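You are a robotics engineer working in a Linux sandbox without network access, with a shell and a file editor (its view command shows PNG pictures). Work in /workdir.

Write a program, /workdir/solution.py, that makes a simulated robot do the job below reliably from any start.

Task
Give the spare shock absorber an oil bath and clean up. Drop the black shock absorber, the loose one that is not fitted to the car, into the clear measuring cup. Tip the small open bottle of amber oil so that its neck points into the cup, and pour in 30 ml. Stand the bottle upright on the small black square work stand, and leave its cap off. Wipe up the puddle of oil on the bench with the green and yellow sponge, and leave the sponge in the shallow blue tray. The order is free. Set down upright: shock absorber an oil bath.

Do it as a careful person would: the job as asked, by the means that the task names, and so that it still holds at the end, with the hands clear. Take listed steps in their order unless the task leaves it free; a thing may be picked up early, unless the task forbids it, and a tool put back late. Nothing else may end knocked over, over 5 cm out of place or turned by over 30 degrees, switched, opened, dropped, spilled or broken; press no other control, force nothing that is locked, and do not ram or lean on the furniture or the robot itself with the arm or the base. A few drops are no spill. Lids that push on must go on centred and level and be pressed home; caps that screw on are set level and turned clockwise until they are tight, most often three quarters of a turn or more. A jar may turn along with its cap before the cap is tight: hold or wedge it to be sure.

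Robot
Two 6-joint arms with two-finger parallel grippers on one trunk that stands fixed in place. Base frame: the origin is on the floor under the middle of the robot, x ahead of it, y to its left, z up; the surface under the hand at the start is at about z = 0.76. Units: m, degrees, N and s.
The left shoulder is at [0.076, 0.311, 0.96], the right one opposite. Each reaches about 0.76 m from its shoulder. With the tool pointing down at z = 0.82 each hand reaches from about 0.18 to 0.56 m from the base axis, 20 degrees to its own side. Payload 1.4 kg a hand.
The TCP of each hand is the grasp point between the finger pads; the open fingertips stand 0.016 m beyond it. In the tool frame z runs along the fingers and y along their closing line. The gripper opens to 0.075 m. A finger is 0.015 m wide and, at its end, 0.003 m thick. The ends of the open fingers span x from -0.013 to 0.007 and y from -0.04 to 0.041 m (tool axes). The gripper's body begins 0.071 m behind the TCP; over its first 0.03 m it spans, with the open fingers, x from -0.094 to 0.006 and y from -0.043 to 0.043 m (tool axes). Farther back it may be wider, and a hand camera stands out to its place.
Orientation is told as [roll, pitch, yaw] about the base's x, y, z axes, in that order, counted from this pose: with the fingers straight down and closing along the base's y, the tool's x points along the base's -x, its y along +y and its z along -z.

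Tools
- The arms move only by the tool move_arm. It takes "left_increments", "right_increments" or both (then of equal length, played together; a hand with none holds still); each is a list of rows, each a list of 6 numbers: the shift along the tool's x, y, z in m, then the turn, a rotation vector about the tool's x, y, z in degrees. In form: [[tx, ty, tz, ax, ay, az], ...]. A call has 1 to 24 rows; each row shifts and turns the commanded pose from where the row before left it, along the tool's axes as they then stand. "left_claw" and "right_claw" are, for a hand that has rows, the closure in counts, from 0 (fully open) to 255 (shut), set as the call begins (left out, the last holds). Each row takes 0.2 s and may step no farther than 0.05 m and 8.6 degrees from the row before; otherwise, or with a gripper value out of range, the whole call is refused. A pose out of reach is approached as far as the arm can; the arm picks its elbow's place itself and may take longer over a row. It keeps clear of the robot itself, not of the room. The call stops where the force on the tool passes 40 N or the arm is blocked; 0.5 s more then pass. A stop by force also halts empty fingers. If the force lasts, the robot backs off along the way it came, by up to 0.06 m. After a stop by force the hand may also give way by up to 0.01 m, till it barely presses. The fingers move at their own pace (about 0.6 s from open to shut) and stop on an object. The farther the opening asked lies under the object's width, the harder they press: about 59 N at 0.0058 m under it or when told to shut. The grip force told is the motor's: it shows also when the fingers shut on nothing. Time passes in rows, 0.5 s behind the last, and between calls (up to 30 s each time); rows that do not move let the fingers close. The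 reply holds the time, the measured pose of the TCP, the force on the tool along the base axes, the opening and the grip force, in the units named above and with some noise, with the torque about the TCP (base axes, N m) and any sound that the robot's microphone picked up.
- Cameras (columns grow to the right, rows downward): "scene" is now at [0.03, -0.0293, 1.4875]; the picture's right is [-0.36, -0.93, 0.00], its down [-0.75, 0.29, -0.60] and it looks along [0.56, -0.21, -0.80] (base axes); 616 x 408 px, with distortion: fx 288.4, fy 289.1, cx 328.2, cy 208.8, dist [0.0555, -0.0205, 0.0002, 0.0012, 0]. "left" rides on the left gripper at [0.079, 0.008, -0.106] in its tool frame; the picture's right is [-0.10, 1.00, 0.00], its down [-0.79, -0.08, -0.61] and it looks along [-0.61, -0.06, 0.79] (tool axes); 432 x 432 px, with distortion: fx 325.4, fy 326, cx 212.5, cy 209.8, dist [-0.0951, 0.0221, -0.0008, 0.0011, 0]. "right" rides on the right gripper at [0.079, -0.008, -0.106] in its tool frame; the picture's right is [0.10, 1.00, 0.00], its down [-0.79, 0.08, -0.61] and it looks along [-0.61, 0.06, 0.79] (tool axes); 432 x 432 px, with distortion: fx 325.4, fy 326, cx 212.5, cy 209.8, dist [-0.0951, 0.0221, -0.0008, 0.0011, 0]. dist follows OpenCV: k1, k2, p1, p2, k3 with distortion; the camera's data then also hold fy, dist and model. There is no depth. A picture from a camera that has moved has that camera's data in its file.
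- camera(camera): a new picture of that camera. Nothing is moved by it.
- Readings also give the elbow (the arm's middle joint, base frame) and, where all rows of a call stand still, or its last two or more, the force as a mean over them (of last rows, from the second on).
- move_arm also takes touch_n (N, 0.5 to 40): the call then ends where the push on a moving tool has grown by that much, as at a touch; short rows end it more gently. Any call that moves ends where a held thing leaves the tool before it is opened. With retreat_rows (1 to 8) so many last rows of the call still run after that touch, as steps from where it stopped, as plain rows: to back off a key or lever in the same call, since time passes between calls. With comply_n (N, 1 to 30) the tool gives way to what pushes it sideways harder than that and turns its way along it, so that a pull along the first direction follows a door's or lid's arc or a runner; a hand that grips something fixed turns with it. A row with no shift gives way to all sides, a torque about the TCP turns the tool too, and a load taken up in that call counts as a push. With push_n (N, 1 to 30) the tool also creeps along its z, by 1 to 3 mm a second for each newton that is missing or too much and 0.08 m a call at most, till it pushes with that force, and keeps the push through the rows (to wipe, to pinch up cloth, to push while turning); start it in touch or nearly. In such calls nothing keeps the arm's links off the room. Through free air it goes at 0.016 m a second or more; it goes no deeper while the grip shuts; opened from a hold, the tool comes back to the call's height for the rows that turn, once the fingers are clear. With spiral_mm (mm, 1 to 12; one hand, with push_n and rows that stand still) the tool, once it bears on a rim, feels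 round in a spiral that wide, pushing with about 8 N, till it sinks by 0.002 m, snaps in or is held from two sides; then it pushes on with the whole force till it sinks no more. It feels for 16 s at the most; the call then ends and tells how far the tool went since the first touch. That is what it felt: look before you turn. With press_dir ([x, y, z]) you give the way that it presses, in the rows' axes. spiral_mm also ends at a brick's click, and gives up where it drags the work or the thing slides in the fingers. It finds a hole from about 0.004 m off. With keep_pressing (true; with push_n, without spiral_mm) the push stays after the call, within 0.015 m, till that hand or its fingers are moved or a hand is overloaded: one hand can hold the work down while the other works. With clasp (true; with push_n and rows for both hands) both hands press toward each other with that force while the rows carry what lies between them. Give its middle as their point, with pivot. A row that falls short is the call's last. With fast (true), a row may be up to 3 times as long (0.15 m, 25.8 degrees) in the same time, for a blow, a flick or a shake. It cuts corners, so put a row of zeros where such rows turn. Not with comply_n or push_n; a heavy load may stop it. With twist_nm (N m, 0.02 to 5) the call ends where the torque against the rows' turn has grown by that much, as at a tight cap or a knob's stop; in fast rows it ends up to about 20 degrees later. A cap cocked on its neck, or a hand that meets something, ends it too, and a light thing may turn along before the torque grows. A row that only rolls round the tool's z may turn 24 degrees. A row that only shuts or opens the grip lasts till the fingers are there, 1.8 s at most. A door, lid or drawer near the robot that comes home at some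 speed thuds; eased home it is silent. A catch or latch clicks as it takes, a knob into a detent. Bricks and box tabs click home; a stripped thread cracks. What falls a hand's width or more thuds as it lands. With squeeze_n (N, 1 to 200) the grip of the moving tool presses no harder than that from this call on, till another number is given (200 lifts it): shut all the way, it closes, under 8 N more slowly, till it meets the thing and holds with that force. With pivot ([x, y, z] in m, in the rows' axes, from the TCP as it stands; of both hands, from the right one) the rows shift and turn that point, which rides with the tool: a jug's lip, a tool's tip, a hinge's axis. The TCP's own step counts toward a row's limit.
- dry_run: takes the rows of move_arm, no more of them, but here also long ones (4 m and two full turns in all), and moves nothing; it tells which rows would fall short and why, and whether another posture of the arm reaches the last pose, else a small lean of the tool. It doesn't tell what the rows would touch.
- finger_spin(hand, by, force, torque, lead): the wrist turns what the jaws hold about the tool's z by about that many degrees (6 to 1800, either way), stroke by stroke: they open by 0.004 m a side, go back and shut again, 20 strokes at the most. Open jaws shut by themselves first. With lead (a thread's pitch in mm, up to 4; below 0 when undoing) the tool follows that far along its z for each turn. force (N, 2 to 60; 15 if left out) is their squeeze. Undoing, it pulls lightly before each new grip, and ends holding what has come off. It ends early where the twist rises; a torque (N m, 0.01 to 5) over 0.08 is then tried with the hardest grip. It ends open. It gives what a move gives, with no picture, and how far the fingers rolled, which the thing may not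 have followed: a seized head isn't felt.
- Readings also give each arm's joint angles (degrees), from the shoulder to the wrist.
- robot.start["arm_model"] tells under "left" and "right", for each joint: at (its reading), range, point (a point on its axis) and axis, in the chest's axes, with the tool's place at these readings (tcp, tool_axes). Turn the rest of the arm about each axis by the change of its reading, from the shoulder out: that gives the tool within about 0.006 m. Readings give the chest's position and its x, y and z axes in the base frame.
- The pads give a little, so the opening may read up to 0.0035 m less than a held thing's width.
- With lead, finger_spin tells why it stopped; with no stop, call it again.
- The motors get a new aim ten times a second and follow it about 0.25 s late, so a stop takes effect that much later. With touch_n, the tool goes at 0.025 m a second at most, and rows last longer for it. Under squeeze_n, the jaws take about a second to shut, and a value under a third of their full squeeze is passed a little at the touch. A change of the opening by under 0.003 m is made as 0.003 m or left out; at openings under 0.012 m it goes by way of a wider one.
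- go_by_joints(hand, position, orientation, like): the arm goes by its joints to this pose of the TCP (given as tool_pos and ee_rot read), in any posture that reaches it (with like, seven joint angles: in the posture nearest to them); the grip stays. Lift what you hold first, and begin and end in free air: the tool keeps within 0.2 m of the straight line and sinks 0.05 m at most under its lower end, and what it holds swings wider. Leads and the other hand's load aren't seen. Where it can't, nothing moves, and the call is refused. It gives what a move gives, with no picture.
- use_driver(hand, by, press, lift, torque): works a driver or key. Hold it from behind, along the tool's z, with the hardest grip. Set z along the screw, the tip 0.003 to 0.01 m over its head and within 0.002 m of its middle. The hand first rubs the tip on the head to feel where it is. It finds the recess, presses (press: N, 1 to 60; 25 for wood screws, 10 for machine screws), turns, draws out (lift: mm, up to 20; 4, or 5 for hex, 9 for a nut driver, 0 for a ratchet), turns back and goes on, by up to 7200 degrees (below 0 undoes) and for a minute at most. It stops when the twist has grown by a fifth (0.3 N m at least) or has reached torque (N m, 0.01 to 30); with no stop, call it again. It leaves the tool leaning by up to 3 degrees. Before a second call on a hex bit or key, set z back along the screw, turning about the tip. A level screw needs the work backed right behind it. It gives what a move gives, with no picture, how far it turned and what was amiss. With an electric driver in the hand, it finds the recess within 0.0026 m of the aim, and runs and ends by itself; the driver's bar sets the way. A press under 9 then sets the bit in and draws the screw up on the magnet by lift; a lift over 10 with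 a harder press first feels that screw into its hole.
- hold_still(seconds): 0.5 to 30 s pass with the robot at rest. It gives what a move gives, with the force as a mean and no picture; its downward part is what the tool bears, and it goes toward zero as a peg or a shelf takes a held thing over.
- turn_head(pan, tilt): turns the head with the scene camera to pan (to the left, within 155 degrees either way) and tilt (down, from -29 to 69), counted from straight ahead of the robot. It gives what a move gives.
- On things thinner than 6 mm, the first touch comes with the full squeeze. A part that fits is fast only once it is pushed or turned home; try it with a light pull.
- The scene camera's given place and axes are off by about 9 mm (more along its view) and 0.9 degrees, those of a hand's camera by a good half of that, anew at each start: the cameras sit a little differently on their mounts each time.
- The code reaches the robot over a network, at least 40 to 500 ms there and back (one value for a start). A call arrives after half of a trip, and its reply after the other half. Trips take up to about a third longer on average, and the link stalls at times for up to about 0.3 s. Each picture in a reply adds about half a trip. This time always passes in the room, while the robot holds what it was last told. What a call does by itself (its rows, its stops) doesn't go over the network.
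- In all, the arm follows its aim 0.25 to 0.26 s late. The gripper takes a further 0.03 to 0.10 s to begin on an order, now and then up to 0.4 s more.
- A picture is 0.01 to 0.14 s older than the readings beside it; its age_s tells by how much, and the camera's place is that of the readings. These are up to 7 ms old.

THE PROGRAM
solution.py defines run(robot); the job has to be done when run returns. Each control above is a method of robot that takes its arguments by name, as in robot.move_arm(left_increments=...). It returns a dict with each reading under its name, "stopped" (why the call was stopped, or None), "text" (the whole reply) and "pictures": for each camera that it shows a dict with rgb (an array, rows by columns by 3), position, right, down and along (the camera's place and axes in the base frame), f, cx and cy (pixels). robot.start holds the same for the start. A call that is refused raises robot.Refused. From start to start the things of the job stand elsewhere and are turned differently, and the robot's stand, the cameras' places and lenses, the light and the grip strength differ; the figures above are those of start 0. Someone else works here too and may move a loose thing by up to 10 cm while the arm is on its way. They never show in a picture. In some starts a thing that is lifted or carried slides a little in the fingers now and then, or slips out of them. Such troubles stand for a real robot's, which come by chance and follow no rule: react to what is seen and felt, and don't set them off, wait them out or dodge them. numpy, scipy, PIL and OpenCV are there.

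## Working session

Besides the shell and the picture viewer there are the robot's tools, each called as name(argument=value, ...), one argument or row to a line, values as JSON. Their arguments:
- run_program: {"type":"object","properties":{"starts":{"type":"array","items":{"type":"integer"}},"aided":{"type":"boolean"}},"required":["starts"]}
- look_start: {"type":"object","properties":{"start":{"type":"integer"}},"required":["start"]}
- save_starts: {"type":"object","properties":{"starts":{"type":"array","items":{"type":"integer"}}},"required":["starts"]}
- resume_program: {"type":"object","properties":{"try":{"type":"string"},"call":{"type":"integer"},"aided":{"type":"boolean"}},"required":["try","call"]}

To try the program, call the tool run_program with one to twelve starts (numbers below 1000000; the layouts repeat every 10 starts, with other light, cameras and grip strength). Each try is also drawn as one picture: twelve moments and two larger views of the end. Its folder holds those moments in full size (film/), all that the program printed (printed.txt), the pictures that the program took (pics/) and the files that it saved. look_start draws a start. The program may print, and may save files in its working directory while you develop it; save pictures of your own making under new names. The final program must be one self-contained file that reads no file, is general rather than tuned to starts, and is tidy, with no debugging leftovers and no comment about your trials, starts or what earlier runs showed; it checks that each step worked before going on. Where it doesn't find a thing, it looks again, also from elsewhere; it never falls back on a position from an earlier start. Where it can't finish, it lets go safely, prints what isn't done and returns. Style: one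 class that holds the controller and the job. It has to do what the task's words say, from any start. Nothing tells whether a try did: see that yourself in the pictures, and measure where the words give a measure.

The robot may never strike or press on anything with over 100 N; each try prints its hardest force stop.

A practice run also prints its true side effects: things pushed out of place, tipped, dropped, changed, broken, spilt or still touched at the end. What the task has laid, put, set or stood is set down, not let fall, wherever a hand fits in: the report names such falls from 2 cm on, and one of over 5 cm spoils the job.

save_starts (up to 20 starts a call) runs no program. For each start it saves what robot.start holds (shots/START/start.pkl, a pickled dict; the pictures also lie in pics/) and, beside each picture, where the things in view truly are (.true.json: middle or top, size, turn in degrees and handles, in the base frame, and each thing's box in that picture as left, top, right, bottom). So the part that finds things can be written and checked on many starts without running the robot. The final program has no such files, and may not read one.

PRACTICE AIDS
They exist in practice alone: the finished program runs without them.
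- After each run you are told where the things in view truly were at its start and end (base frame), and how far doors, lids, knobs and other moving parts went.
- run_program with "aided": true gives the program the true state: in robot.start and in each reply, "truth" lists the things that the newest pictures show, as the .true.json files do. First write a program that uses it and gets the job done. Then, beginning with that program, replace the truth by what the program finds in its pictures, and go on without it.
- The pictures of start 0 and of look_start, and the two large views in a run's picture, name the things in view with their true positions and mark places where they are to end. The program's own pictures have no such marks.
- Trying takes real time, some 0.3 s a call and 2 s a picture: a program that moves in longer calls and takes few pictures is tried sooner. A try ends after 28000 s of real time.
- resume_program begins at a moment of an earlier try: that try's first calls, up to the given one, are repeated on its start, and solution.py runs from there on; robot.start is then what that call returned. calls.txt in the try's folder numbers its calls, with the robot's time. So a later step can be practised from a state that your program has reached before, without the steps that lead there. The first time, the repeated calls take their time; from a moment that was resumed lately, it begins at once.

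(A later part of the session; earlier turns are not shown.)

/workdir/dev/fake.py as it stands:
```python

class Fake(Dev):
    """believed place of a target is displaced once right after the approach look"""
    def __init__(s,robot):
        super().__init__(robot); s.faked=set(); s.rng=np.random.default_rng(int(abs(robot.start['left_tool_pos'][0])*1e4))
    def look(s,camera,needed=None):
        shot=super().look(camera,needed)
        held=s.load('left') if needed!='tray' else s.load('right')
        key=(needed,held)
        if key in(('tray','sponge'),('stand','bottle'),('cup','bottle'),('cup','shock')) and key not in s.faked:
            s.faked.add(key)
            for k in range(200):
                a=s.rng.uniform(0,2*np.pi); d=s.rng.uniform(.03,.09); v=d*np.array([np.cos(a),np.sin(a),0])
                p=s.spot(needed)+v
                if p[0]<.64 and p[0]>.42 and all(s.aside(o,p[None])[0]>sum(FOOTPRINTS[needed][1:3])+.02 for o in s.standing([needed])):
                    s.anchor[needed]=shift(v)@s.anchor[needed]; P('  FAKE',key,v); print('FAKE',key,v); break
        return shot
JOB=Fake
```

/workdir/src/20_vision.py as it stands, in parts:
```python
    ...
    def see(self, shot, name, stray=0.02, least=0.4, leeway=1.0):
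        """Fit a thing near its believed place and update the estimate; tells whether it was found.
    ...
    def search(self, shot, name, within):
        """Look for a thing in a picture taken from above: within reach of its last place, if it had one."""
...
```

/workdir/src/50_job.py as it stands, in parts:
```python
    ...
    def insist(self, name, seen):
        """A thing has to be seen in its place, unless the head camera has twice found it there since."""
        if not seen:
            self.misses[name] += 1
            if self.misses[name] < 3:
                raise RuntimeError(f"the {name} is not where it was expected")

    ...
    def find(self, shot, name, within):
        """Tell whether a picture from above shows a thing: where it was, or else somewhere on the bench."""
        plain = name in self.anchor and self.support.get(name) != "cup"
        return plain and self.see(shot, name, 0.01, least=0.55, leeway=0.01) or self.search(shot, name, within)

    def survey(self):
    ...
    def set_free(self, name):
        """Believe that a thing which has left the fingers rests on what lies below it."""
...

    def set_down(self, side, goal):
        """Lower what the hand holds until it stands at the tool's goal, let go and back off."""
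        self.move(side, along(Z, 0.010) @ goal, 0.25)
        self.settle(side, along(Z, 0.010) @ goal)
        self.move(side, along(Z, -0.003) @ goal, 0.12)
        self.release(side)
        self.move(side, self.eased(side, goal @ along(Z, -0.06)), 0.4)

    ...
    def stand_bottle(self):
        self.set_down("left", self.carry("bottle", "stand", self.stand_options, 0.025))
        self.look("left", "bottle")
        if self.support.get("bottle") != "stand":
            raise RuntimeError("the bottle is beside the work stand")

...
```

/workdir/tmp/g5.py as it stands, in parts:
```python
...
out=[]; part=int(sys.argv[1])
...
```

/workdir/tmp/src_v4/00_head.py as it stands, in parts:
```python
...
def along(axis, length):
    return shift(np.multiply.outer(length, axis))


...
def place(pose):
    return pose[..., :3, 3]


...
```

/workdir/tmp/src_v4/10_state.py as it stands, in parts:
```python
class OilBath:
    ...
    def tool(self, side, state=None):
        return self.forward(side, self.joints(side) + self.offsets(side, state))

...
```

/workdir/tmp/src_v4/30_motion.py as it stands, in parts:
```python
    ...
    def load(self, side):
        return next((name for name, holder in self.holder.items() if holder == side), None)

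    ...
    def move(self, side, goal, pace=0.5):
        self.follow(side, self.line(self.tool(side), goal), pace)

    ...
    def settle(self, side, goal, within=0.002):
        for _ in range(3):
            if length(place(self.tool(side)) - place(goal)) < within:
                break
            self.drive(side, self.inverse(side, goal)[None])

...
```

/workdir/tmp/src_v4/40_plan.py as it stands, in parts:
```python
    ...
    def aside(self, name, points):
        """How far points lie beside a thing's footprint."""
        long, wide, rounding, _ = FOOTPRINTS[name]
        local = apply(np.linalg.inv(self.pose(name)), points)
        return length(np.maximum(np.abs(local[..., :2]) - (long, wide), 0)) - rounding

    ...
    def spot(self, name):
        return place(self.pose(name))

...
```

run_program(
  starts=[199,192,195,196],
  aided=true,
)

```text
start 199: the program ran to its end; ended at 424 s after 200 calls; force stops 0; side effects: none; picture: runs/035_start199/film.png
truly, at the start (base frame, m): shock absorber middle [0.436, 0.103, 0.768], turned -36.0 degrees; measuring cup middle [0.537, 0.173, 0.79], turned 72.0 degrees; shock oil bottle middle [0.635, -0.054, 0.814], turned -162.0 degrees; car work stand top [0.67, 0.05, 0.81], turned 180.0 degrees; sponge middle [0.426, -0.165, 0.776]; parts tray middle [0.592, -0.305, 0.77], turned 67.0 degrees
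truly, at the end (base frame, m): shock absorber middle [0.548, 0.17, 0.788], turned 174.0 degrees; measuring cup middle [0.546, 0.17, 0.79], turned 71.0 degrees; shock oil bottle middle [0.671, 0.048, 0.864], turned 175.0 degrees; car work stand top [0.67, 0.05, 0.81], turned 180.0 degrees; sponge middle [0.592, -0.312, 0.78]; parts tray middle [0.59, -0.311, 0.77], turned 68.0 degrees
truly, parts that move: front left car wheel turns from 0 (shut) to 360 (open) degrees: -0 at the start, -0 to -0 on the way, -0 at the end; front suspension arm turns from 0 (shut) to 6 (open) degrees: -0 at the start, -0 to -0 on the way, -0 at the end; front suspension arm turns from 0 (shut) to 6 (open) degrees: -0 at the start, -0 to -0 on the way, -0 at the end; front right car wheel turns from 0 (shut) to 360 (open) degrees: -0 at the start, -0 to -0 on the way, -0 at the end; right steering hub turns from -18 (shut) to 18 (open) degrees: -0 at the start, -0 to -0 on the way, -0 at the end; kitchen scale tare button slides from 0 (shut) to 2 (open) mm: -0 at the start, -0 to -0 on the way, -0 at the end; left steering hub turns from -18 (shut) to 18 (open) degrees: -0 at the start, -0 to -0 on the way, -0 at the end; charger mode dial turns from 0 (shut) to 120 (open) degrees: 0 at the start, 0 to 0 on the way, 0 at the end
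FAKE ('tray', 'sponge') [0.0222 0.0684 0.    ]
stow_sponge: the tray is not where it was expected
FAKE ('cup', 'bottle') [ 0.0403 -0.0041  0.    ]
pour: the cup is not where it was expected
FAKE ('stand', 'bottle') [-0.0389  0.0402  0.    ]
stand_bottle: the stand is not where it was expected
FAKE ('cup', 'shock') [ 0.0352 -0.0201  0.    ]
bathe_shock: the cup is not where it was expected
The cup was last measured at 30.1 ml of oil.

start 192: the program ran to its end; ended at 336 s after 194 calls; force stops 0; side effects: none; picture: runs/035_start192/film.png
truly, at the start (base frame, m): shock absorber middle [0.506, 0.197, 0.768], turned -7.0 degrees; measuring cup middle [0.558, 0.275, 0.79], turned 0.0 degrees; shock oil bottle middle [0.575, -0.028, 0.814], turned 178.0 degrees; car work stand top [0.67, 0.1, 0.81], turned 180.0 degrees; sponge middle [0.421, -0.134, 0.776]; parts tray middle [0.549, -0.167, 0.77], turned -51.0 degrees; battery pack middle [0.705, -0.17, 0.771], turned -94.0 degrees; battery pack middle [0.775, -0.16, 0.771], turned -87.0 degrees; electric motor middle [0.805, -0.32, 0.787], turned -90.0 degrees; electric motor middle [0.805, -0.38, 0.787], turned -90.0 degrees; oil bottle cap middle [0.71, -0.02, 0.768], turned -90.0 degrees
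truly, at the end (base frame, m): shock absorber middle [0.57, 0.275, 0.794], turned -156.0 degrees; measuring cup middle [0.56, 0.275, 0.79], turned -1.0 degrees; shock oil bottle middle [0.67, 0.1, 0.864], turned -164.0 degrees; car work stand top [0.67, 0.1, 0.81], turned 180.0 degrees; sponge middle [0.544, -0.161, 0.78]; parts tray middle [0.544, -0.162, 0.77], turned -51.0 degrees
truly, parts that move: front left car wheel turns from 0 (shut) to 360 (open) degrees: -0 at the start, -0 to -0 on the way, -0 at the end; front suspension arm turns from 0 (shut) to 6 (open) degrees: -0 at the start, -0 to -0 on the way, -0 at the end; front suspension arm turns from 0 (shut) to 6 (open) degrees: -0 at the start, -0 to -0 on the way, -0 at the end; front right car wheel turns from 0 (shut) to 360 (open) degrees: -0 at the start, -0 to -0 on the way, -0 at the end; right steering hub turns from -18 (shut) to 18 (open) degrees: -0 at the start, -0 to -0 on the way, -0 at the end; left steering hub turns from -18 (shut) to 18 (open) degrees: -0 at the start, -0 to -0 on the way, -0 at the end; motor shaft turns from 0 (shut) to 360 (open) degrees: 0 at the start, 0 to 0 on the way, 0 at the end; front suspension arm turns from 0 (shut) to 6 (open) degrees: -0 at the start, -0 to -0 on the way, -0 at the end
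FAKE ('tray', 'sponge') [-0.0601 -0.0088  0.    ]
stow_sponge: the tray is not where it was expected
FAKE ('cup', 'bottle') [0.0712 0.0463 0.    ]
pour: the cup is not where it was expected
FAKE ('stand', 'bottle') [-0.0267  0.0664  0.    ]
stand_bottle: the stand is not where it was expected
FAKE ('cup', 'shock') [ 0.008  -0.0663  0.    ]
bathe_shock: the cup is not where it was expected
The cup was last measured at 29.1 ml of oil.

start 195: the program ran to its end; ended at 468 s after 264 calls; force stops 0; side effects: none; picture: runs/035_start195/film.png
truly, at the start (base frame, m): shock absorber middle [0.473, 0.273, 0.768], turned -126.0 degrees; measuring cup middle [0.614, 0.314, 0.79], turned 127.0 degrees; shock oil bottle middle [0.655, 0.027, 0.814], turned -92.0 degrees; car work stand top [0.72, 0.15, 0.81], turned 180.0 degrees; sponge middle [0.547, -0.027, 0.776]; parts tray middle [0.632, -0.148, 0.77], turned 164.0 degrees; solder reel middle [0.765, -0.456, 0.772], turned -90.0 degrees; battery pack middle [0.755, -0.12, 0.771], turned -94.0 degrees
truly, at the end (base frame, m): shock absorber middle [0.626, 0.312, 0.793], turned 34.0 degrees; measuring cup middle [0.615, 0.313, 0.79], turned 127.0 degrees; shock oil bottle middle [0.633, 0.16, 0.814], turned -81.0 degrees; car work stand top [0.72, 0.15, 0.81], turned 180.0 degrees; sponge middle [0.635, -0.139, 0.781]; parts tray middle [0.634, -0.141, 0.77], turned 164.0 degrees
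truly, parts that move: front left car wheel turns from 0 (shut) to 360 (open) degrees: -0 at the start, -0 to -0 on the way, -0 at the end; left steering hub turns from -18 (shut) to 18 (open) degrees: -0 at the start, -0 to -0 on the way, -0 at the end; front suspension arm turns from 0 (shut) to 6 (open) degrees: -0 at the start, -0 to -0 on the way, -0 at the end; front suspension arm turns from 0 (shut) to 6 (open) degrees: -0 at the start, -0 to -0 on the way, -0 at the end; right steering hub turns from -18 (shut) to 18 (open) degrees: -0 at the start, -0 to -0 on the way, -0 at the end; front right car wheel turns from 0 (shut) to 360 (open) degrees: -0 at the start, -0 to -0 on the way, -0 at the end; charger mode dial turns from 0 (shut) to 120 (open) degrees: 0 at the start, 0 to 0 on the way, 0 at the end; front suspension arm turns from 0 (shut) to 6 (open) degrees: -0 at the start, -0 to -0 on the way, -0 at the end
FAKE ('tray', 'sponge') [-0.0872 -0.0047  0.    ]
stow_sponge: the tray is not where it was expected
FAKE ('cup', 'bottle') [-0.0664  0.0419  0.    ]
pour: the cup is not where it was expected
FAKE ('stand', 'bottle') [-0.0851  0.0112  0.    ]
stand_bottle: the bottle is not where it was expected
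stand_bottle: the bottle is not where it was expected
stand_bottle: the bottle is not where it was expected
stand_bottle: the bottle is not where it was expected
stand_bottle: the bottle is not where it was expected
stand_bottle: the bottle is not where it was expected
bathe_shock: the shock is not where it was expected
FAKE ('cup', 'shock') [-0.0566  0.0631  0.    ]
bathe_shock: the cup is not where it was expected
The cup was last measured at 29.6 ml of oil.
Not done: the bottle is not on the work stand.

start 196: the program ran to its end; ended at 468 s after 271 calls; force stops 0; side effects: none; picture: runs/035_start196/film.png
truly, at the start (base frame, m): shock absorber middle [0.466, 0.08, 0.768], turned -9.0 degrees; measuring cup middle [0.569, 0.163, 0.79], turned 62.0 degrees; shock oil bottle middle [0.652, -0.041, 0.814], turned 143.0 degrees; car work stand top [0.72, 0.05, 0.81], turned 180.0 degrees; sponge middle [0.482, -0.202, 0.776]; parts tray middle [0.653, -0.199, 0.77], turned 38.0 degrees
truly, at the end (base frame, m): shock absorber middle [0.586, 0.158, 0.794], turned -157.0 degrees; measuring cup middle [0.574, 0.162, 0.79], turned 60.0 degrees; shock oil bottle middle [0.72, 0.047, 0.864], turned 144.0 degrees; car work stand top [0.72, 0.05, 0.81], turned 180.0 degrees; sponge middle [0.649, -0.203, 0.78]; parts tray middle [0.647, -0.202, 0.77], turned 40.0 degrees
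truly, parts that move: front left car wheel turns from 0 (shut) to 360 (open) degrees: -0 at the start, -0 to -0 on the way, -0 at the end; front suspension arm turns from 0 (shut) to 6 (open) degrees: -0 at the start, -0 to -0 on the way, -0 at the end; left steering hub turns from -18 (shut) to 18 (open) degrees: -0 at the start, -0 to -0 on the way, -0 at the end; front suspension arm turns from 0 (shut) to 6 (open) degrees: -0 at the start, -0 to -0 on the way, -0 at the end; right steering hub turns from -18 (shut) to 18 (open) degrees: -0 at the start, -0 to -0 on the way, -0 at the end; front right car wheel turns from 0 (shut) to 360 (open) degrees: -0 at the start, -0 to -0 on the way, -0 at the end; kitchen scale tare button slides from 0 (shut) to 2 (open) mm: -0 at the start, -0 to -0 on the way, -0 at the end; charger mode dial turns from 0 (shut) to 120 (open) degrees: 0 at the start, 0 to 0 on the way, 0 at the end
FAKE ('tray', 'sponge') [-0.0251  0.0774  0.    ]
stow_sponge: the tray is not where it was expected
FAKE ('cup', 'bottle') [ 0.0673 -0.0274  0.    ]
pour: the cup is not where it was expected
FAKE ('stand', 'bottle') [-0.0861 -0.024   0.    ]
stand_bottle: the bottle is not where it was expected
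bathe_shock: the shock slipped from the fingers
FAKE ('cup', 'shock') [-0.0443 -0.036   0.    ]
bathe_shock: the cup is not where it was expected
The cup was last measured at 29.5 ml of oil.
```

```bash
cd /workdir && for s in 195 196; do echo "--- $s"; grep -n -A22 "FAKE ('stand'" runs/035_start$s/out.txt | cut -c1-170; done; echo; grep -h glimpse runs/035_start*/out.txt runs/034_start*/out.txt | sort | tr '\n' ';'; ls runs/035_start195
```

```text
--- 195
201:  FAKE ('stand', 'bottle') [-0.0851  0.0112  0.    ]
202-#46 left t=234.8
203-     bottle ok q0.74 s0.05 u1.07 e(-4 -0 3) t1/1
204-  glimpse stand 0.3376
205-  releasing bottle e(-4 -0 1) t0/0 [0.633, 0.16, 0.856] 0 tool [0.6294 0.1598 0.8557] open 0.0428 [-0.6, -1.1, 1.3]
206-#47 left t=244.1
207-     left ok q0.84 s0.22 u0.21 
208-     bottle NO q0.18 s1.80 e(-5 0 50)
209-     bottle NO q0.19 s2.31 e(-5 0 50)
210-  TROUBLE RuntimeError('the bottle is not where it was expected')
211-== regroup 244.1
212-#48 scene t=251.9
213-     stand NO q0.22 s1.59 e(-92 9 0)
214-  search stand (0.72, array([0.716, 0.148])) None
215-     stand ok q0.72 s0.01 u0.01 e(-6 -2 0)
216-     shock ok q0.92 s0.00 u0.01 e(-5 0 0) y-8
217-     bottle NO q0.50 s0.22 e(-5 0 50)
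218-  search bottle (0.48, array([0.6231, 0.1571])) None
219-  SEARCH WRONG bottle False [0.633, 0.16, 0.814]
220-     cup ok q1.00 s0.01 u0.05 e(-7 -2 0)
221-#49 scene t=253.7
222-     bottle ok q0.61 s0.20 u2.34 e(4 -2 50)
223-== stand_bottle 253.7
--- 196
203:  FAKE ('stand', 'bottle') [-0.0861 -0.024   0.    ]
204-  rebased [-0.0122 -0.0071 -0.0052] [ 0.4842 -1.6714 -0.0821]
205-#46 left t=238.7
206-     bottle ok q0.80 s0.01 u0.15 e(7 11 1) t1/0
207-  glimpse stand 0.836
208-  releasing bottle e(7 12 0) t1/1 [0.631, 0.027, 0.856] 1 tool [0.6403 0.0379 0.8617] open 0.0427 [-0.3, 0.4, 2.7]
209-#47 left t=248.4
210-     left ok q0.83 s0.10 u0.10 
211-     bottle NO q0.16 s3.83 e(8 12 50)
212-     bottle NO q0.19 s2.67 e(8 12 50)
213-  TROUBLE RuntimeError('the bottle is not where it was expected')
214-== regroup 248.4
215-#48 scene t=256.4
216-     stand NO q0.03 s0.17 e(-82 -11 0)
217-  search stand (0.71, array([0.7232, 0.0633])) (0.4, array([0.755 , 0.0743]))
218-     stand ok q0.71 s0.02 u0.02 e(6 13 0)
219-     shock ok q0.91 s0.01 u0.03 e(3 8 0) y-7
220-     bottle NO q0.65 s1.68 u26.95 e(8 12 50)
221-  search bottle (0.77, array([0.6345, 0.0334])) None
222-     bottle ok q0.65 s0.05 u0.05 e(8 9 0)
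223-     cup ok q0.97 s0.01 u0.04 e(2 9 0)
224-== stand_bottle 256.4
225-#49 left t=261.1

  glimpse cup -0.0865;  glimpse cup 0.0615;  glimpse cup 0.1294;  glimpse cup 0.1813;  glimpse cup 0.4413;  glimpse cup 0.6307;  glimpse cup 0.6308;  glimpse cup 0.7244;  glimpse cup 0.7409;  glimpse cup 0.9265;  glimpse cup 0.9361;  glimpse stand 0.0791;  glimpse stand 0.1376;  glimpse stand 0.3376;  glimpse stand 0.3995;  glimpse stand 0.4311;  glimpse stand 0.5104;  glimpse stand 0.5539;  glimpse stand 0.6036;  glimpse stand 0.7254;  glimpse stand 0.836;  glimpse tray -0.0093;  glimpse tray 0.0448;  glimpse tray 0.0582;  glimpse tray 0.2914;  glimpse tray 0.7326;  glimpse tray 0.7821;  glimpse tray 0.7843;  glimpse tray 0.7857;  glimpse tray 0.8048;  glimpse tray 0.936;  glimpse tray 0.9438;calls.txt
film
film.png
log.pkl
out.txt
pics
printed.txt
solution.py
```

```bash
cd /workdir && cat tmp/pt.py; sed -n 1,108p src/05_models.py
```

```text
"""pt.py RUN first count [cols] [size]: tile the program's pictures"""
import sys,glob,cv2,numpy as np
fs=sorted(glob.glob(f'/workdir/runs/{sys.argv[1]}/pics/*.png')); a=int(sys.argv[2]); n=int(sys.argv[3]); c=int(sys.argv[4]) if len(sys.argv)>4 else 5; S=int(sys.argv[5]) if len(sys.argv)>5 else 330
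ims=[]
for f in [f for f in fs if int(f.split('/')[-1][:3])>=a][:n]:
    im=cv2.imread(f)
    if 'scene' in f: im=im[90:330,220:460]
    im=cv2.resize(im,(S,S),interpolation=cv2.INTER_AREA); cv2.putText(im,f.split('/')[-1][:-4],(4,16),0,.55,(0,0,255),2); ims.append(im)
while len(ims)%c: ims.append(0*ims[0])
cv2.imwrite('/workdir/tmp/a.png',np.vstack([np.hstack(ims[i:i+c]) for i in range(0,len(ims),c)]))
def ramp(value, zero, one):
    return np.clip((value - zero) / (one - zero), 0, 1)


# The things, each in a frame that lies in the middle of its foot.
CUP_HEIGHT, CUP_RIM, CUP_FOOT = 0.060, 0.0285, 0.0205
CUP_FLOOR, CUP_BORE, CUP_FLARE = 0.003, 0.0203, 0.114
MOUTH = 0.108
STAND_TOP = 0.050
TRAY_RIM, TRAY_FLOOR = 0.020, 0.003
BOTTLE = rings([(0, .022), (.023, .022), (.046, .022), (.058, .022), (.069, .022), (.077, .0175),
                (.085, .013), (.092, .0115), (.100, .0085), (MOUTH, .0085)], 10)
SHOCK_AXIS = along(Z, 0.008) @ about(Y, 90.0)

# Outlines: convex parts as (material, points, the span of heights whose outline can be trusted).
SHAPES = {
    "tray": [("blue", slab(.100, .075, .010, [(0, .002), (.003, 0), (.019, 0), (.020, .001)]), (-1, 1))],
    "sponge": [("green", slab(.090, .060, .008, [(.025, 0), (.030, 0), (.032, .002)]), (-1, 1)),
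               ("sponge", slab(.090, .060, .008, [(0, .002), (.002, 0), (.030, 0)]), (-1, .022))],
    "stand": [("dark", slab(.100, .080, .008, [(.043, 0), (.048, 0), (.050, .002)]), (-1, 1)),
              ("dark", slab(.108, .086, .008, [(0, 0), (.006, 0)]), (-1, 1))],
    "shock": [("deep", apply(SHOCK_AXIS, rings([(-.022, .005), (-.018, .0078), (.018, .0078),
                                                (.022, .005)], 16)), (-1, 1)),
              ("deep", apply(SHOCK_AXIS, rings([(-.0305, .001), (-.028, .003), (.028, .003),
                                                (.0305, .001)], 12)), (-1, 1))],
    "bottle": [("amber", rings([(.0013, .0203), (.004, .0209), (.030, .0209)]), (-1, .014)),
               ("collar", rings([(.0893, .0112), (.0903, .0121), (.0913, .0112)]), (-1, 1))],
    "cup": [("glass", rings([(0, CUP_FOOT), (CUP_HEIGHT, CUP_RIM)]), (-1, 1))],
}
# The sponge looks otherwise in the fingers and in the tray, and so do tall things from high above.
SQUEEZED = [("green", pillow(.060, [(.025, 0), (.030, 0), (.032, .002)]), (-1, 1)),
            ("sponge", pillow(.064, [(0, .002), (.002, 0), (.030, 0)]), (-1, .022))]
SOAKED = [("green", slab(.094, .065, .008, [(.025, 0), (.031, 0), (.033, .002)]), (-1, 1))]
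FROM_ABOVE = {
    "bottle": [("shade", rings([(0, .021), (.002, .022), (.069, .022), (.092, .0115)]), (-1, .085))],
    "stand": [("dark", slab(.100, .080, .008, [(0, -.003), (.006, -.003), (.048, 0), (.050, .002)]), (-1, 1))],
}
CLOUDS = {name: np.concatenate([part[1] for part in parts]) for name, parts in SHAPES.items()} | {"bottle": BOTTLE}
# What tells a thing from others of its outline: a material, and the points where it shows.
SIGNS = {"tray": ("blue", rings([(.004, .025)], 12)), "sponge": ("green", rings([(.032, .02)], 12)),
         "stand": ("dark", rings([(.050, .03)], 12)), "cup": ("haze", rings([(.045, .015)], 12)),
         "shock": ("spring", np.outer(np.linspace(-.012, .012, 8), X) + .010 * Z),
         "bottle": ("golden", rings([(.004, .010), (.004, .017), (.065, .012)], 12))}
# Room taken on the bench: half length, half width, rounding around these, height.
FOOTPRINTS = {"tray": (.045, .033, .005, TRAY_RIM), "sponge": (.040, .025, .005, .032),
              "stand": (.047, .037, .005, STAND_TOP), "shock": (.023, 0, .008, .016),
              "bottle": (0, 0, .022, MOUTH), "cup": (0, 0, CUP_RIM, CUP_HEIGHT)}
ROUND = ("bottle", "cup")
ARM = {"bottle": "left", "shock": "left", "sponge": "right"}
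# Least and greatest opening of a good hold, opening on the way there, opening asked, squeeze in N.
GRIPS = {"bottle": (.034, .048, OPEN, 0, 25), "shock": (.006, .021, .040, 0, 20),
         "sponge": (.020, .050, OPEN, .040, 200)}
PRESS_OPENING = 0.034
# The lean of the fingers on the lying shock that lets the hand stand it on the floor of the cup.
SLANT = -30.0

# The steps in their order: the things that each needs, its tries, and what is amiss while it is not done.
STEPS = {"wipe": (("sponge",), 6, "the puddle is not wiped up"),
         "stow_sponge": (("sponge", "tray"), 6, "the sponge is not in the tray"),
         "seat_sponge": ((), 3, "the sponge does not lie flat in the tray"),
         "pour": (("bottle", "cup"), 6, "the cup does not hold 30 ml of oil"),
         "stand_bottle": (("bottle", "stand"), 6, "the bottle is not on the work stand"),
         "bathe_shock": (("shock", "cup"), 6, "the shock absorber is not in the cup")}

# The part of the bench that is searched for oil, and the sponge's sole.
BENCH_MAP = np.stack(np.meshgrid(np.arange(.30, .78, .003), np.arange(-.35, .40, .003), [BENCH]), -1)[:, :, 0]
SOLE = np.stack(grid(np.linspace(-.046, .046, 7), [-.031, 0, .031], [0]), -1)

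# Millilitres to pour, and how many of them are left to the smallest tips, since a short column reads low.
DOSE, TOP_UP = 30.0, 3.0
# Blur makes the column of oil look this much taller than the scale on the cup tells.
HALO = 0.0013
# Tilts of the bottle: on its way to the cup, where the first tip starts from, and the most it is given.
READY, FIRST, DEEPEST = 35.0, 70.0, 110.0
# Millilitres for each degree past the brink of pouring: in one short tip, and when left to drain.
TIP_YIELD, DRAIN_YIELD = 1.8, 4.5

# The cost of a pose that cannot be used.
NEVER = 1000.0

# The gripper in the tool frame; a finger's y counts outward from its pad.
FINGERTIP = np.array([(.005, 0, .016), (.005, .002, .016), (-.005, 0, .016), (.006, 0, 0), (.006, .0055, 0),
                      (-.020, 0, 0)])
FINGER_SHANK = np.array([(.006, .005, 0), (.006, .022, -.050), (.006, 0, -.050), (-.020, 0, 0),
                         (-.050, 0, -.035), (.006, 0, 0)])
FINGER_BALLS = np.array([(.004, .0015, .014, .002), (-.004, .0015, .014, .002), (.002, .004, -.005, .004),
                         (-.020, .004, -.005, .004), (0, .007, -.025, .007), (-.020, .007, -.025, .007),
                         (-.037, .007, -.027, .007), (-.004, .010, -.050, .011), (-.030, .010, -.050, .011),
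                         (-.060, .010, -.050, .011), (-.084, .010, -.062, .011)])
BODY_BALLS = np.array([(x, y, -.086, .017) for x in (-.079, -.044, -.009) for y in (-.028, 0, .028)]
                      + [(-.044, 0, -.125, .035), (-.044, 0, -.166, .040), (.079, 0, -.113, .024),
                         (.040, 0, -.113, .008)])

# Joints: azimuth, shoulder, elbow, wrist pitch, wrist yaw, roll.
UPPER_ARM, FOREARM, WRIST_LINK, SHOULDER_OFFSET, LIMB_RADIUS = 0.264, 0.2522, 0.074, 0.020, 0.06
TRUNK_FRONT, TRUNK_TOP = 0.17, 0.93
WRIST = np.array([-0.044, 0.0, -0.1664])
JOINT_LOW = np.array([-120, -88, 17, -74, -88, -118])
JOINT_HIGH = np.array([120, 118, 161, 101, 88, 118])
ELBOW_RESERVE = np.array([0, 0, 4, 0, 0, 0])
# For each joint: its lag by friction and by weight, its give for each N m, and how its error varies with posture.
FRICTION = np.array([0.2, 0.7, 0.4, 0.25, 0.28, 0.33])
SAG = np.array([0.0, 0.05, -0.25, 0.15, 0.0, 0.0])
BOTTLE_SAG = np.array([0.0, -0.3, -0.2, -0.2, 0.0, 0.0])
SOFTNESS = np.array([0.4, 0.4, 0.37, 1.1, 1.1, 1.1])
DRIFT = np.array([0.15, 0.2, 0.2, 0.3, 0.3, 0.3])
```

```bash
cd /workdir && python - <<'EOF'
import glob,cv2,numpy as np
ims=[]
for s in (195,196):
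    fs=sorted(glob.glob(f'runs/035_start{s}/pics/*.png'))
    import pickle
    L=pickle.load(open(f'runs/035_start{s}/log.pkl','rb'))
    row=[cv2.resize(L['pics'][i]['rgb'][...,::-1].copy(),(360,360)) for i in (45,46,47)]
    ims.append(np.hstack(row))
cv2.imwrite('tmp/a.png',np.vstack(ims))
EOF
python - <<'EOF'
import glob,pickle,numpy as np
# has the stand ever been moved in any aided run?
n=0;m=0
for f in sorted(glob.glob('/workdir/runs/*/log.pkl')):
    try: L=pickle.load(open(f,'rb'))
    except Exception: continue
    P=[e[5]['car work stand']['top'] for e in L['log'] if e[0]=='sent' and len(e)>5 and 'car work stand' in e[5]]
    if P:
        n+=1; d=np.ptp(np.array(P),axis=0).max()
        if d>1e-4: m+=1; print(f,d)
print(n,m)
EOF
```

```text
Traceback (most recent call last):
  File "<stdin>", line 7, in <module>
KeyError: 0
```

View /workdir/tmp/a.png

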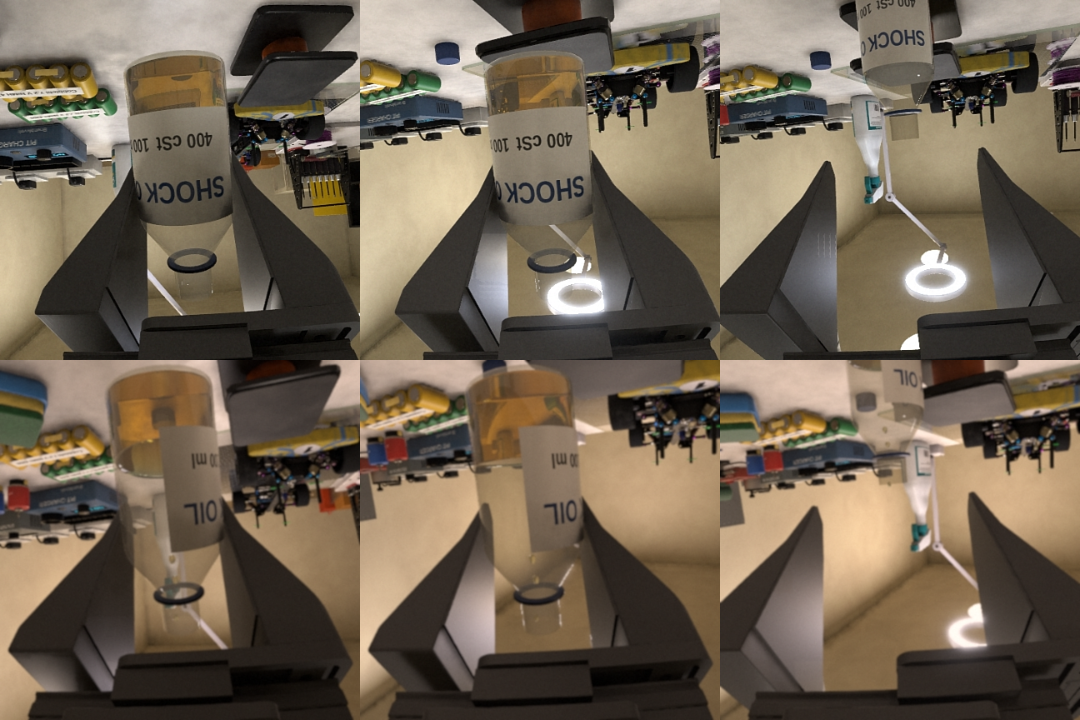

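```bash
cd /workdir && python - <<'EOF'
import glob,pickle,numpy as np,collections
n=0;cnt=collections.Counter()
names=['car work stand','parts tray','measuring cup','shock oil bottle','sponge','shock absorber']
for f in sorted(glob.glob('/workdir/runs/*/log.pkl')):
    try:
        L=pickle.load(open(f,'rb'))
        S=[e[5] for e in L['log'] if isinstance(e,tuple) and e[0]=='sent' and len(e)>5]
    except Exception: continue
    P=[t['car work stand']['top'] for t in S if 'car work stand' in t]
    if P:
        n+=1; d=np.ptp(np.array(P),axis=0).max()
        if d>1e-4: cnt['stand']+=1; print(f,d)
        last=S[-1]
print(n,cnt); print(last['car work stand']); print(last['parts tray'])
EOF
ls runs | wc -l; grep -l "somebody\|someone\|Someone" runs/*/printed.txt runs/*/calls.txt | head -3
```

```text
163
  File "<stdin>", line 9, in <module>
KeyError: 'top'
```

```bash
cd /workdir && python - <<'EOF'
import glob,pickle,numpy as np,collections
n=0;cnt=collections.Counter();keys=collections.Counter()
for f in sorted(glob.glob('/workdir/runs/*/log.pkl')):
    try:
        L=pickle.load(open(f,'rb'))
        S=[e[5] for e in L['log'] if isinstance(e,tuple) and e[0]=='sent' and len(e)>5]
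    except Exception: continue
    T=[t['car work stand'] for t in S if 'car work stand' in t]
    for t in T[:1]+T[-1:]: keys[tuple(sorted(t))]+=1
    P=[(t.get('top') or t.get('centre'))[:2] for t in T]
    if P:
        n+=1; d=np.ptp(np.array(P),axis=0).max()
        if d>1e-4: cnt['stand']+=1; print(f,d)
        last=S[-1]
print(n,cnt,keys); print(last['car work stand']); print(last['parts tray'])
EOF
```

```text
110 Counter() Counter({('name', 'size', 't', 'top', 'yaw'): 178, ('centre', 'foot_top_z', 'name', 'size', 't', 'tilt', 'yaw'): 42})
{'name': 'car work stand', 'top': [0.67, 0.05, 0.81], 'size': [0.1, 0.08], 'yaw': 180.0, 't': 421.9}
{'name': 'parts tray', 'centre': [0.59, -0.311, 0.77], 'size': [0.1, 0.075, 0.02], 'yaw': 68.0, 'tilt': 0, 'foot_top_z': [0.76, 0.78], 't': 421.9}
```

```bash
cd /workdir && python - <<'EOF'
import glob,pickle,numpy as np,collections
lay=collections.defaultdict(list)
for f in sorted(glob.glob('/workdir/runs/*/log.pkl')):
    try:
        L=pickle.load(open(f,'rb'))
        S=[e[5] for e in L['log'] if isinstance(e,tuple) and e[0]=='sent' and len(e)>5]
    except Exception: continue
    T=[t['car work stand'] for t in S if 'car work stand' in t]
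    if T:
        s=int(f.split('start')[1].split('/')[0]); lay[s%10].append((s,'centre' in T[0],'centre' in T[-1],T[0].get('top') or T[0]['centre'],T[0]['yaw']))
for k in sorted(lay): print(k,len(lay[k]),collections.Counter((a[1],a[2],tuple(a[3]),a[4]) for a in lay[k]))
EOF
```

```text
0 9 Counter({(True, False, (0.62, 0.1, 0.785), -90.0): 7, (False, False, (0.62, 0.1, 0.81), 180.0): 2})
1 10 Counter({(False, False, (0.67, 0.15, 0.81), -180.0): 8, (False, True, (0.67, 0.15, 0.81), -180.0): 1, (True, False, (0.67, 0.15, 0.785), -90.0): 1})
2 13 Counter({(False, False, (0.67, 0.1, 0.81), 180.0): 10, (True, False, (0.67, 0.1, 0.785), -90.0): 3})
3 16 Counter({(True, False, (0.62, 0.1, 0.785), -90.0): 14, (False, False, (0.62, 0.1, 0.81), 180.0): 2})
4 12 Counter({(False, False, (0.72, 0.05, 0.81), 180.0): 12})
5 13 Counter({(False, False, (0.72, 0.15, 0.81), 180.0): 12, (False, True, (0.72, 0.15, 0.81), 180.0): 1})
6 10 Counter({(False, False, (0.72, 0.05, 0.81), 180.0): 10})
7 9 Counter({(True, False, (0.62, 0.1, 0.785), -90.0): 7, (False, False, (0.62, 0.1, 0.81), 180.0): 2})
8 8 Counter({(True, False, (0.62, 0.15, 0.785), -90.0): 8})
9 10 Counter({(False, False, (0.67, 0.05, 0.81), 180.0): 10})
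```

```bash
cd /workdir && python - <<'EOF'
p='src/50_job.py'; s=open(p).read()
old='''        plain = name in self.anchor and self.support.get(name) != "cup"
        return plain and self.see(shot, name, 0.01, least=0.55, leeway=0.01) or self.search(shot, name, within)
'''
new='''        support = self.support.get(name)
        if support in ("stand", "tray") and self.aside(support, self.spot(name)[None])[0] > 0:
            self.set_free(name)
        plain = name in self.anchor and support != "cup"
        return plain and self.see(shot, name, 0.01, least=0.55, leeway=0.01) or self.search(shot, name, within)
'''
assert old in s; open(p,'w').write(s.replace(old,new))
EOF
python - <<'EOF'
import glob,pickle,numpy as np
# how far does the tool trail its last set-down command in height? (bottle releases)
for f in sorted(glob.glob('/workdir/runs/03[45]*/log.pkl')):
    L=pickle.load(open(f,'rb')); S=[e for e in L['log'] if e[0]=='sent' and e[1]=='left']
    for a,b,c in zip(S,S[1:],S[2:]):
        if b[4]=='bottle' and c[4] is None:
            print(f.split('/')[-2], 'cmd dz %.1f'%(1000*(b[2][-1][2,3]-a[2][-1][2,3])), 'read dz %.1f'%(1000*(b[3]['left_tool_pos'][2]-a[3]['left_tool_pos'][2])), 'Fz',a[3]['left_contact_force'][2],b[3]['left_contact_force'][2], 'bottle z',a[5]['shock oil bottle']['centre'],b[5]['shock oil bottle']['centre'][2])
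EOF
```

```text
034_start192 cmd dz -16.8 read dz -8.0 Fz -0.5 1.1 bottle z [0.666, 0.097, 0.872] 0.864
034_start193 cmd dz -24.9 read dz -8.5 Fz -1.6 2.5 bottle z [0.615, 0.104, 0.872] 0.864
034_start199 cmd dz -44.0 read dz -9.8 Fz -1.7 2.6 bottle z [0.668, 0.052, 0.872] 0.864
035_start192 cmd dz -21.2 read dz -11.0 Fz 0.0 0.8 bottle z [0.669, 0.101, 0.875] 0.864
035_start195 cmd dz -36.2 read dz -16.6 Fz -2.9 1.3 bottle z [0.634, 0.16, 0.871] 0.856
035_start196 cmd dz -40.5 read dz -18.7 Fz -2.6 2.7 bottle z [0.631, 0.027, 0.874] 0.856
035_start196 cmd dz -46.7 read dz -17.1 Fz -0.4 2.5 bottle z [0.718, 0.049, 0.879] 0.864
035_start199 cmd dz -17.9 read dz -7.9 Fz 0.7 1.2 bottle z [0.669, 0.049, 0.872] 0.864
```

```bash
cd /workdir && python - <<'EOF'
import glob,re,numpy as np
v=[]
for f in sorted(glob.glob('runs/0[23]*/out.txt')):
    for l in open(f):
        m=re.search(r'releasing bottle e\((\S+) (\S+) (\S+)\).*?\[(\S+), (\S+), (\S+)\]',l)
        if m and float(m[6])>.84: v.append((round(float(m[3])+1000*(float(m[6])-.864),1),float(m[6]),f.split('/')[1]))
v.sort(); print(len(v)); print(v[:10]); print(v[-5:]); print(np.percentile([a[0] for a in v],[5,25,50,75,95]))
EOF
```

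```text
70
[(-8.0, 0.856, '035_start196'), (-7.0, 0.856, '035_start195'), (-2.0, 0.864, '029_start160'), (-1.0, 0.864, '020_start71'), (-1.0, 0.864, '021_start73'), (-1.0, 0.864, '021_start83'), (-1.0, 0.864, '024_start112'), (-1.0, 0.864, '025_start133'), (-1.0, 0.864, '025_start137'), (-1.0, 0.864, '026_start143')]
[(2.0, 0.864, '029_start166'), (2.0, 0.865, '030_start75'), (3.0, 0.864, '021_start89'), (3.0, 0.864, '021_start94'), (3.0, 0.864, '025_start134')]
[-1.   0.   0.5  1.   2. ]
```

```bash
cd /workdir && python - <<'EOF'
p='src/50_job.py'; s=open(p).read()
old='''    def set_down(self, side, goal):
        """Lower what the hand holds until it stands at the tool's goal, let go and back off."""
        self.move(side, along(Z, 0.010) @ goal, 0.25)
        self.settle(side, along(Z, 0.010) @ goal)
        self.move(side, along(Z, -0.003) @ goal, 0.12)
'''
new='''    def set_down(self, side, goal, support=None):
        """Lower what the hand holds until it stands at the tool's goal, let go and back off.

        A support has to be felt first: it keeps the tool from sinking past the goal.
        """
        self.move(side, along(Z, 0.010) @ goal, 0.25)
        self.settle(side, along(Z, 0.010) @ goal)
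        self.move(side, along(Z, -0.003) @ goal, 0.12)
        if support:
            self.insist(support, place(self.tool(side))[2] > place(goal)[2] - 0.004)
'''
assert old in s; s=s.replace(old,new)
old='''self.stand_options, 0.025))
'''
new='''self.stand_options, 0.025), "stand")
'''
assert old in s; s=s.replace(old,new)
open(p,'w').write(s)
p='dev/fake.py'; s=open(p).read()
s=s.replace("key in(('tray','sponge'),('stand','bottle'),('cup','bottle'),('cup','shock'))","key in(('stand','bottle'),)").replace("a=s.rng.uniform(0,2*np.pi); d=s.rng.uniform(.03,.09)","a=s.rng.uniform(2.8,3.6); d=s.rng.uniform(.075,.09)")
open('dev/fake2.py','w').write(s)
EOF
./build.sh dev/fake2.py
```

```text
1579 solution.py
```

run_program(
  starts=[195,196,191],
  aided=true,
)

```text
start 195: the program ran to its end; ended at 285 s after 160 calls; force stops 0; side effects: none; picture: runs/036_start195/film.png
truly, at the start (base frame, m): shock absorber middle [0.473, 0.273, 0.768], turned -126.0 degrees; measuring cup middle [0.614, 0.314, 0.79], turned 127.0 degrees; shock oil bottle middle [0.655, 0.027, 0.814], turned -92.0 degrees; car work stand top [0.72, 0.15, 0.81], turned 180.0 degrees; sponge middle [0.547, -0.027, 0.776]; parts tray middle [0.632, -0.148, 0.77], turned 164.0 degrees; solder reel middle [0.765, -0.456, 0.772], turned -90.0 degrees; battery pack middle [0.755, -0.12, 0.771], turned -94.0 degrees
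truly, at the end (base frame, m): shock absorber middle [0.626, 0.313, 0.794], turned 26.0 degrees; measuring cup middle [0.614, 0.313, 0.79], turned 127.0 degrees; shock oil bottle middle [0.719, 0.15, 0.864], turned -81.0 degrees; car work stand top [0.72, 0.15, 0.81], turned -180.0 degrees; sponge middle [0.632, -0.142, 0.78]; parts tray middle [0.632, -0.144, 0.77], turned 163.0 degrees
truly, parts that move: front left car wheel turns from 0 (shut) to 360 (open) degrees: -0 at the start, -0 to -0 on the way, -0 at the end; left steering hub turns from -18 (shut) to 18 (open) degrees: -0 at the start, -0 to -0 on the way, -0 at the end; front suspension arm turns from 0 (shut) to 6 (open) degrees: -0 at the start, -0 to -0 on the way, -0 at the end; front suspension arm turns from 0 (shut) to 6 (open) degrees: -0 at the start, -0 to -0 on the way, -0 at the end; right steering hub turns from -18 (shut) to 18 (open) degrees: -0 at the start, -0 to -0 on the way, -0 at the end; front right car wheel turns from 0 (shut) to 360 (open) degrees: -0 at the start, -0 to -0 on the way, -0 at the end; charger mode dial turns from 0 (shut) to 120 (open) degrees: 0 at the start, 0 to 0 on the way, 0 at the end; front suspension arm turns from 0 (shut) to 6 (open) degrees: -0 at the start, -0 to -0 on the way, -0 at the end
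FAKE ('stand', 'bottle') [-0.0716 -0.034   0.    ]
stand_bottle: the stand is not where it was expected
The cup was last measured at 29.0 ml of oil.

start 196: the program ran to its end; ended at 316 s after 185 calls; force stops 0; side effects: none; picture: runs/036_start196/film.png
truly, at the start (base frame, m): shock absorber middle [0.466, 0.08, 0.768], turned -9.0 degrees; measuring cup middle [0.569, 0.163, 0.79], turned 62.0 degrees; shock oil bottle middle [0.652, -0.041, 0.814], turned 143.0 degrees; car work stand top [0.72, 0.05, 0.81], turned 180.0 degrees; sponge middle [0.482, -0.202, 0.776]; parts tray middle [0.653, -0.199, 0.77], turned 38.0 degrees
truly, at the end (base frame, m): shock absorber middle [0.583, 0.159, 0.793], turned -176.0 degrees; measuring cup middle [0.574, 0.162, 0.79], turned 62.0 degrees; shock oil bottle middle [0.721, 0.048, 0.864], turned 166.0 degrees; car work stand top [0.72, 0.05, 0.81], turned 180.0 degrees; sponge middle [0.65, -0.204, 0.78]; parts tray middle [0.649, -0.203, 0.77], turned 41.0 degrees
truly, parts that move: front left car wheel turns from 0 (shut) to 360 (open) degrees: -0 at the start, -0 to -0 on the way, -0 at the end; front suspension arm turns from 0 (shut) to 6 (open) degrees: -0 at the start, -0 to -0 on the way, -0 at the end; left steering hub turns from -18 (shut) to 18 (open) degrees: -0 at the start, -0 to -0 on the way, -0 at the end; front suspension arm turns from 0 (shut) to 6 (open) degrees: -0 at the start, -0 to -0 on the way, -0 at the end; right steering hub turns from -18 (shut) to 18 (open) degrees: -0 at the start, -0 to -0 on the way, -0 at the end; front right car wheel turns from 0 (shut) to 360 (open) degrees: -0 at the start, -0 to -0 on the way, -0 at the end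; kitchen scale tare button slides from 0 (shut) to 2 (open) mm: -0 at the start, -0 to -0 on the way, -0 at the end; charger mode dial turns from 0 (shut) to 120 (open) degrees: 0 at the start, 0 to 0 on the way, 0 at the end
FAKE ('stand', 'bottle') [-0.0874  0.0089  0.    ]
stand_bottle: the stand is not where it was expected
The cup was last measured at 29.8 ml of oil.

start 191: the program ran to its end; ended at 327 s after 164 calls; force stops 0; side effects: none; picture: runs/036_start191/film.png
truly, at the start (base frame, m): shock absorber middle [0.545, 0.268, 0.768], turned -149.0 degrees; measuring cup middle [0.442, 0.188, 0.79], turned 85.0 degrees; shock oil bottle middle [0.62, 0.008, 0.814], turned 174.0 degrees; car work stand top [0.67, 0.15, 0.81], turned -180.0 degrees; sponge middle [0.434, -0.069, 0.776]; parts tray middle [0.593, -0.101, 0.77], turned -51.0 degrees; motor wire middle [0.701, -0.362, 0.762], turned -80.0 degrees; motor wire middle [0.736, -0.362, 0.762], turned -90.0 degrees; solder reel middle [0.715, -0.456, 0.772], turned -90.0 degrees; battery pack middle [0.705, -0.12, 0.771], turned -94.0 degrees; electric motor middle [0.805, -0.33, 0.787], turned -90.0 degrees; electric motor middle [0.805, -0.27, 0.787], turned -90.0 degrees; battery pack middle [0.775, -0.11, 0.771], turned -87.0 degrees
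truly, at the end (base frame, m): shock absorber middle [0.453, 0.185, 0.794], turned -170.0 degrees; measuring cup middle [0.442, 0.188, 0.79], turned 85.0 degrees; shock oil bottle middle [0.666, 0.145, 0.864], turned -178.0 degrees; car work stand top [0.67, 0.15, 0.81], turned -180.0 degrees; sponge middle [0.585, -0.096, 0.781]; parts tray middle [0.584, -0.098, 0.77], turned -51.0 degrees
truly, parts that move: front left car wheel turns from 0 (shut) to 360 (open) degrees: -0 at the start, -0 to -0 on the way, -0 at the end; front suspension arm turns from 0 (shut) to 6 (open) degrees: -0 at the start, -0 to -0 on the way, -0 at the end; front suspension arm turns from 0 (shut) to 6 (open) degrees: -0 at the start, -0 to -0 on the way, -0 at the end; front right car wheel turns from 0 (shut) to 360 (open) degrees: -0 at the start, -0 to -0 on the way, -0 at the end; right steering hub turns from -18 (shut) to 18 (open) degrees: -0 at the start, -0 to -0 on the way, -0 at the end; left steering hub turns from -18 (shut) to 18 (open) degrees: -0 at the start, -0 to -0 on the way, -0 at the end; charger mode dial turns from 0 (shut) to 120 (open) degrees: 0 at the start, 0 to 0 on the way, 0 at the end; charger start key slides from 0 (shut) to 2 (open) mm: -0 at the start, -0 to -0 on the way, -0 at the end
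FAKE ('stand', 'bottle') [-0.0748  0.0062  0.    ]
stand_bottle: the stand is not where it was expected
The cup was last measured at 29.6 ml of oil.
```

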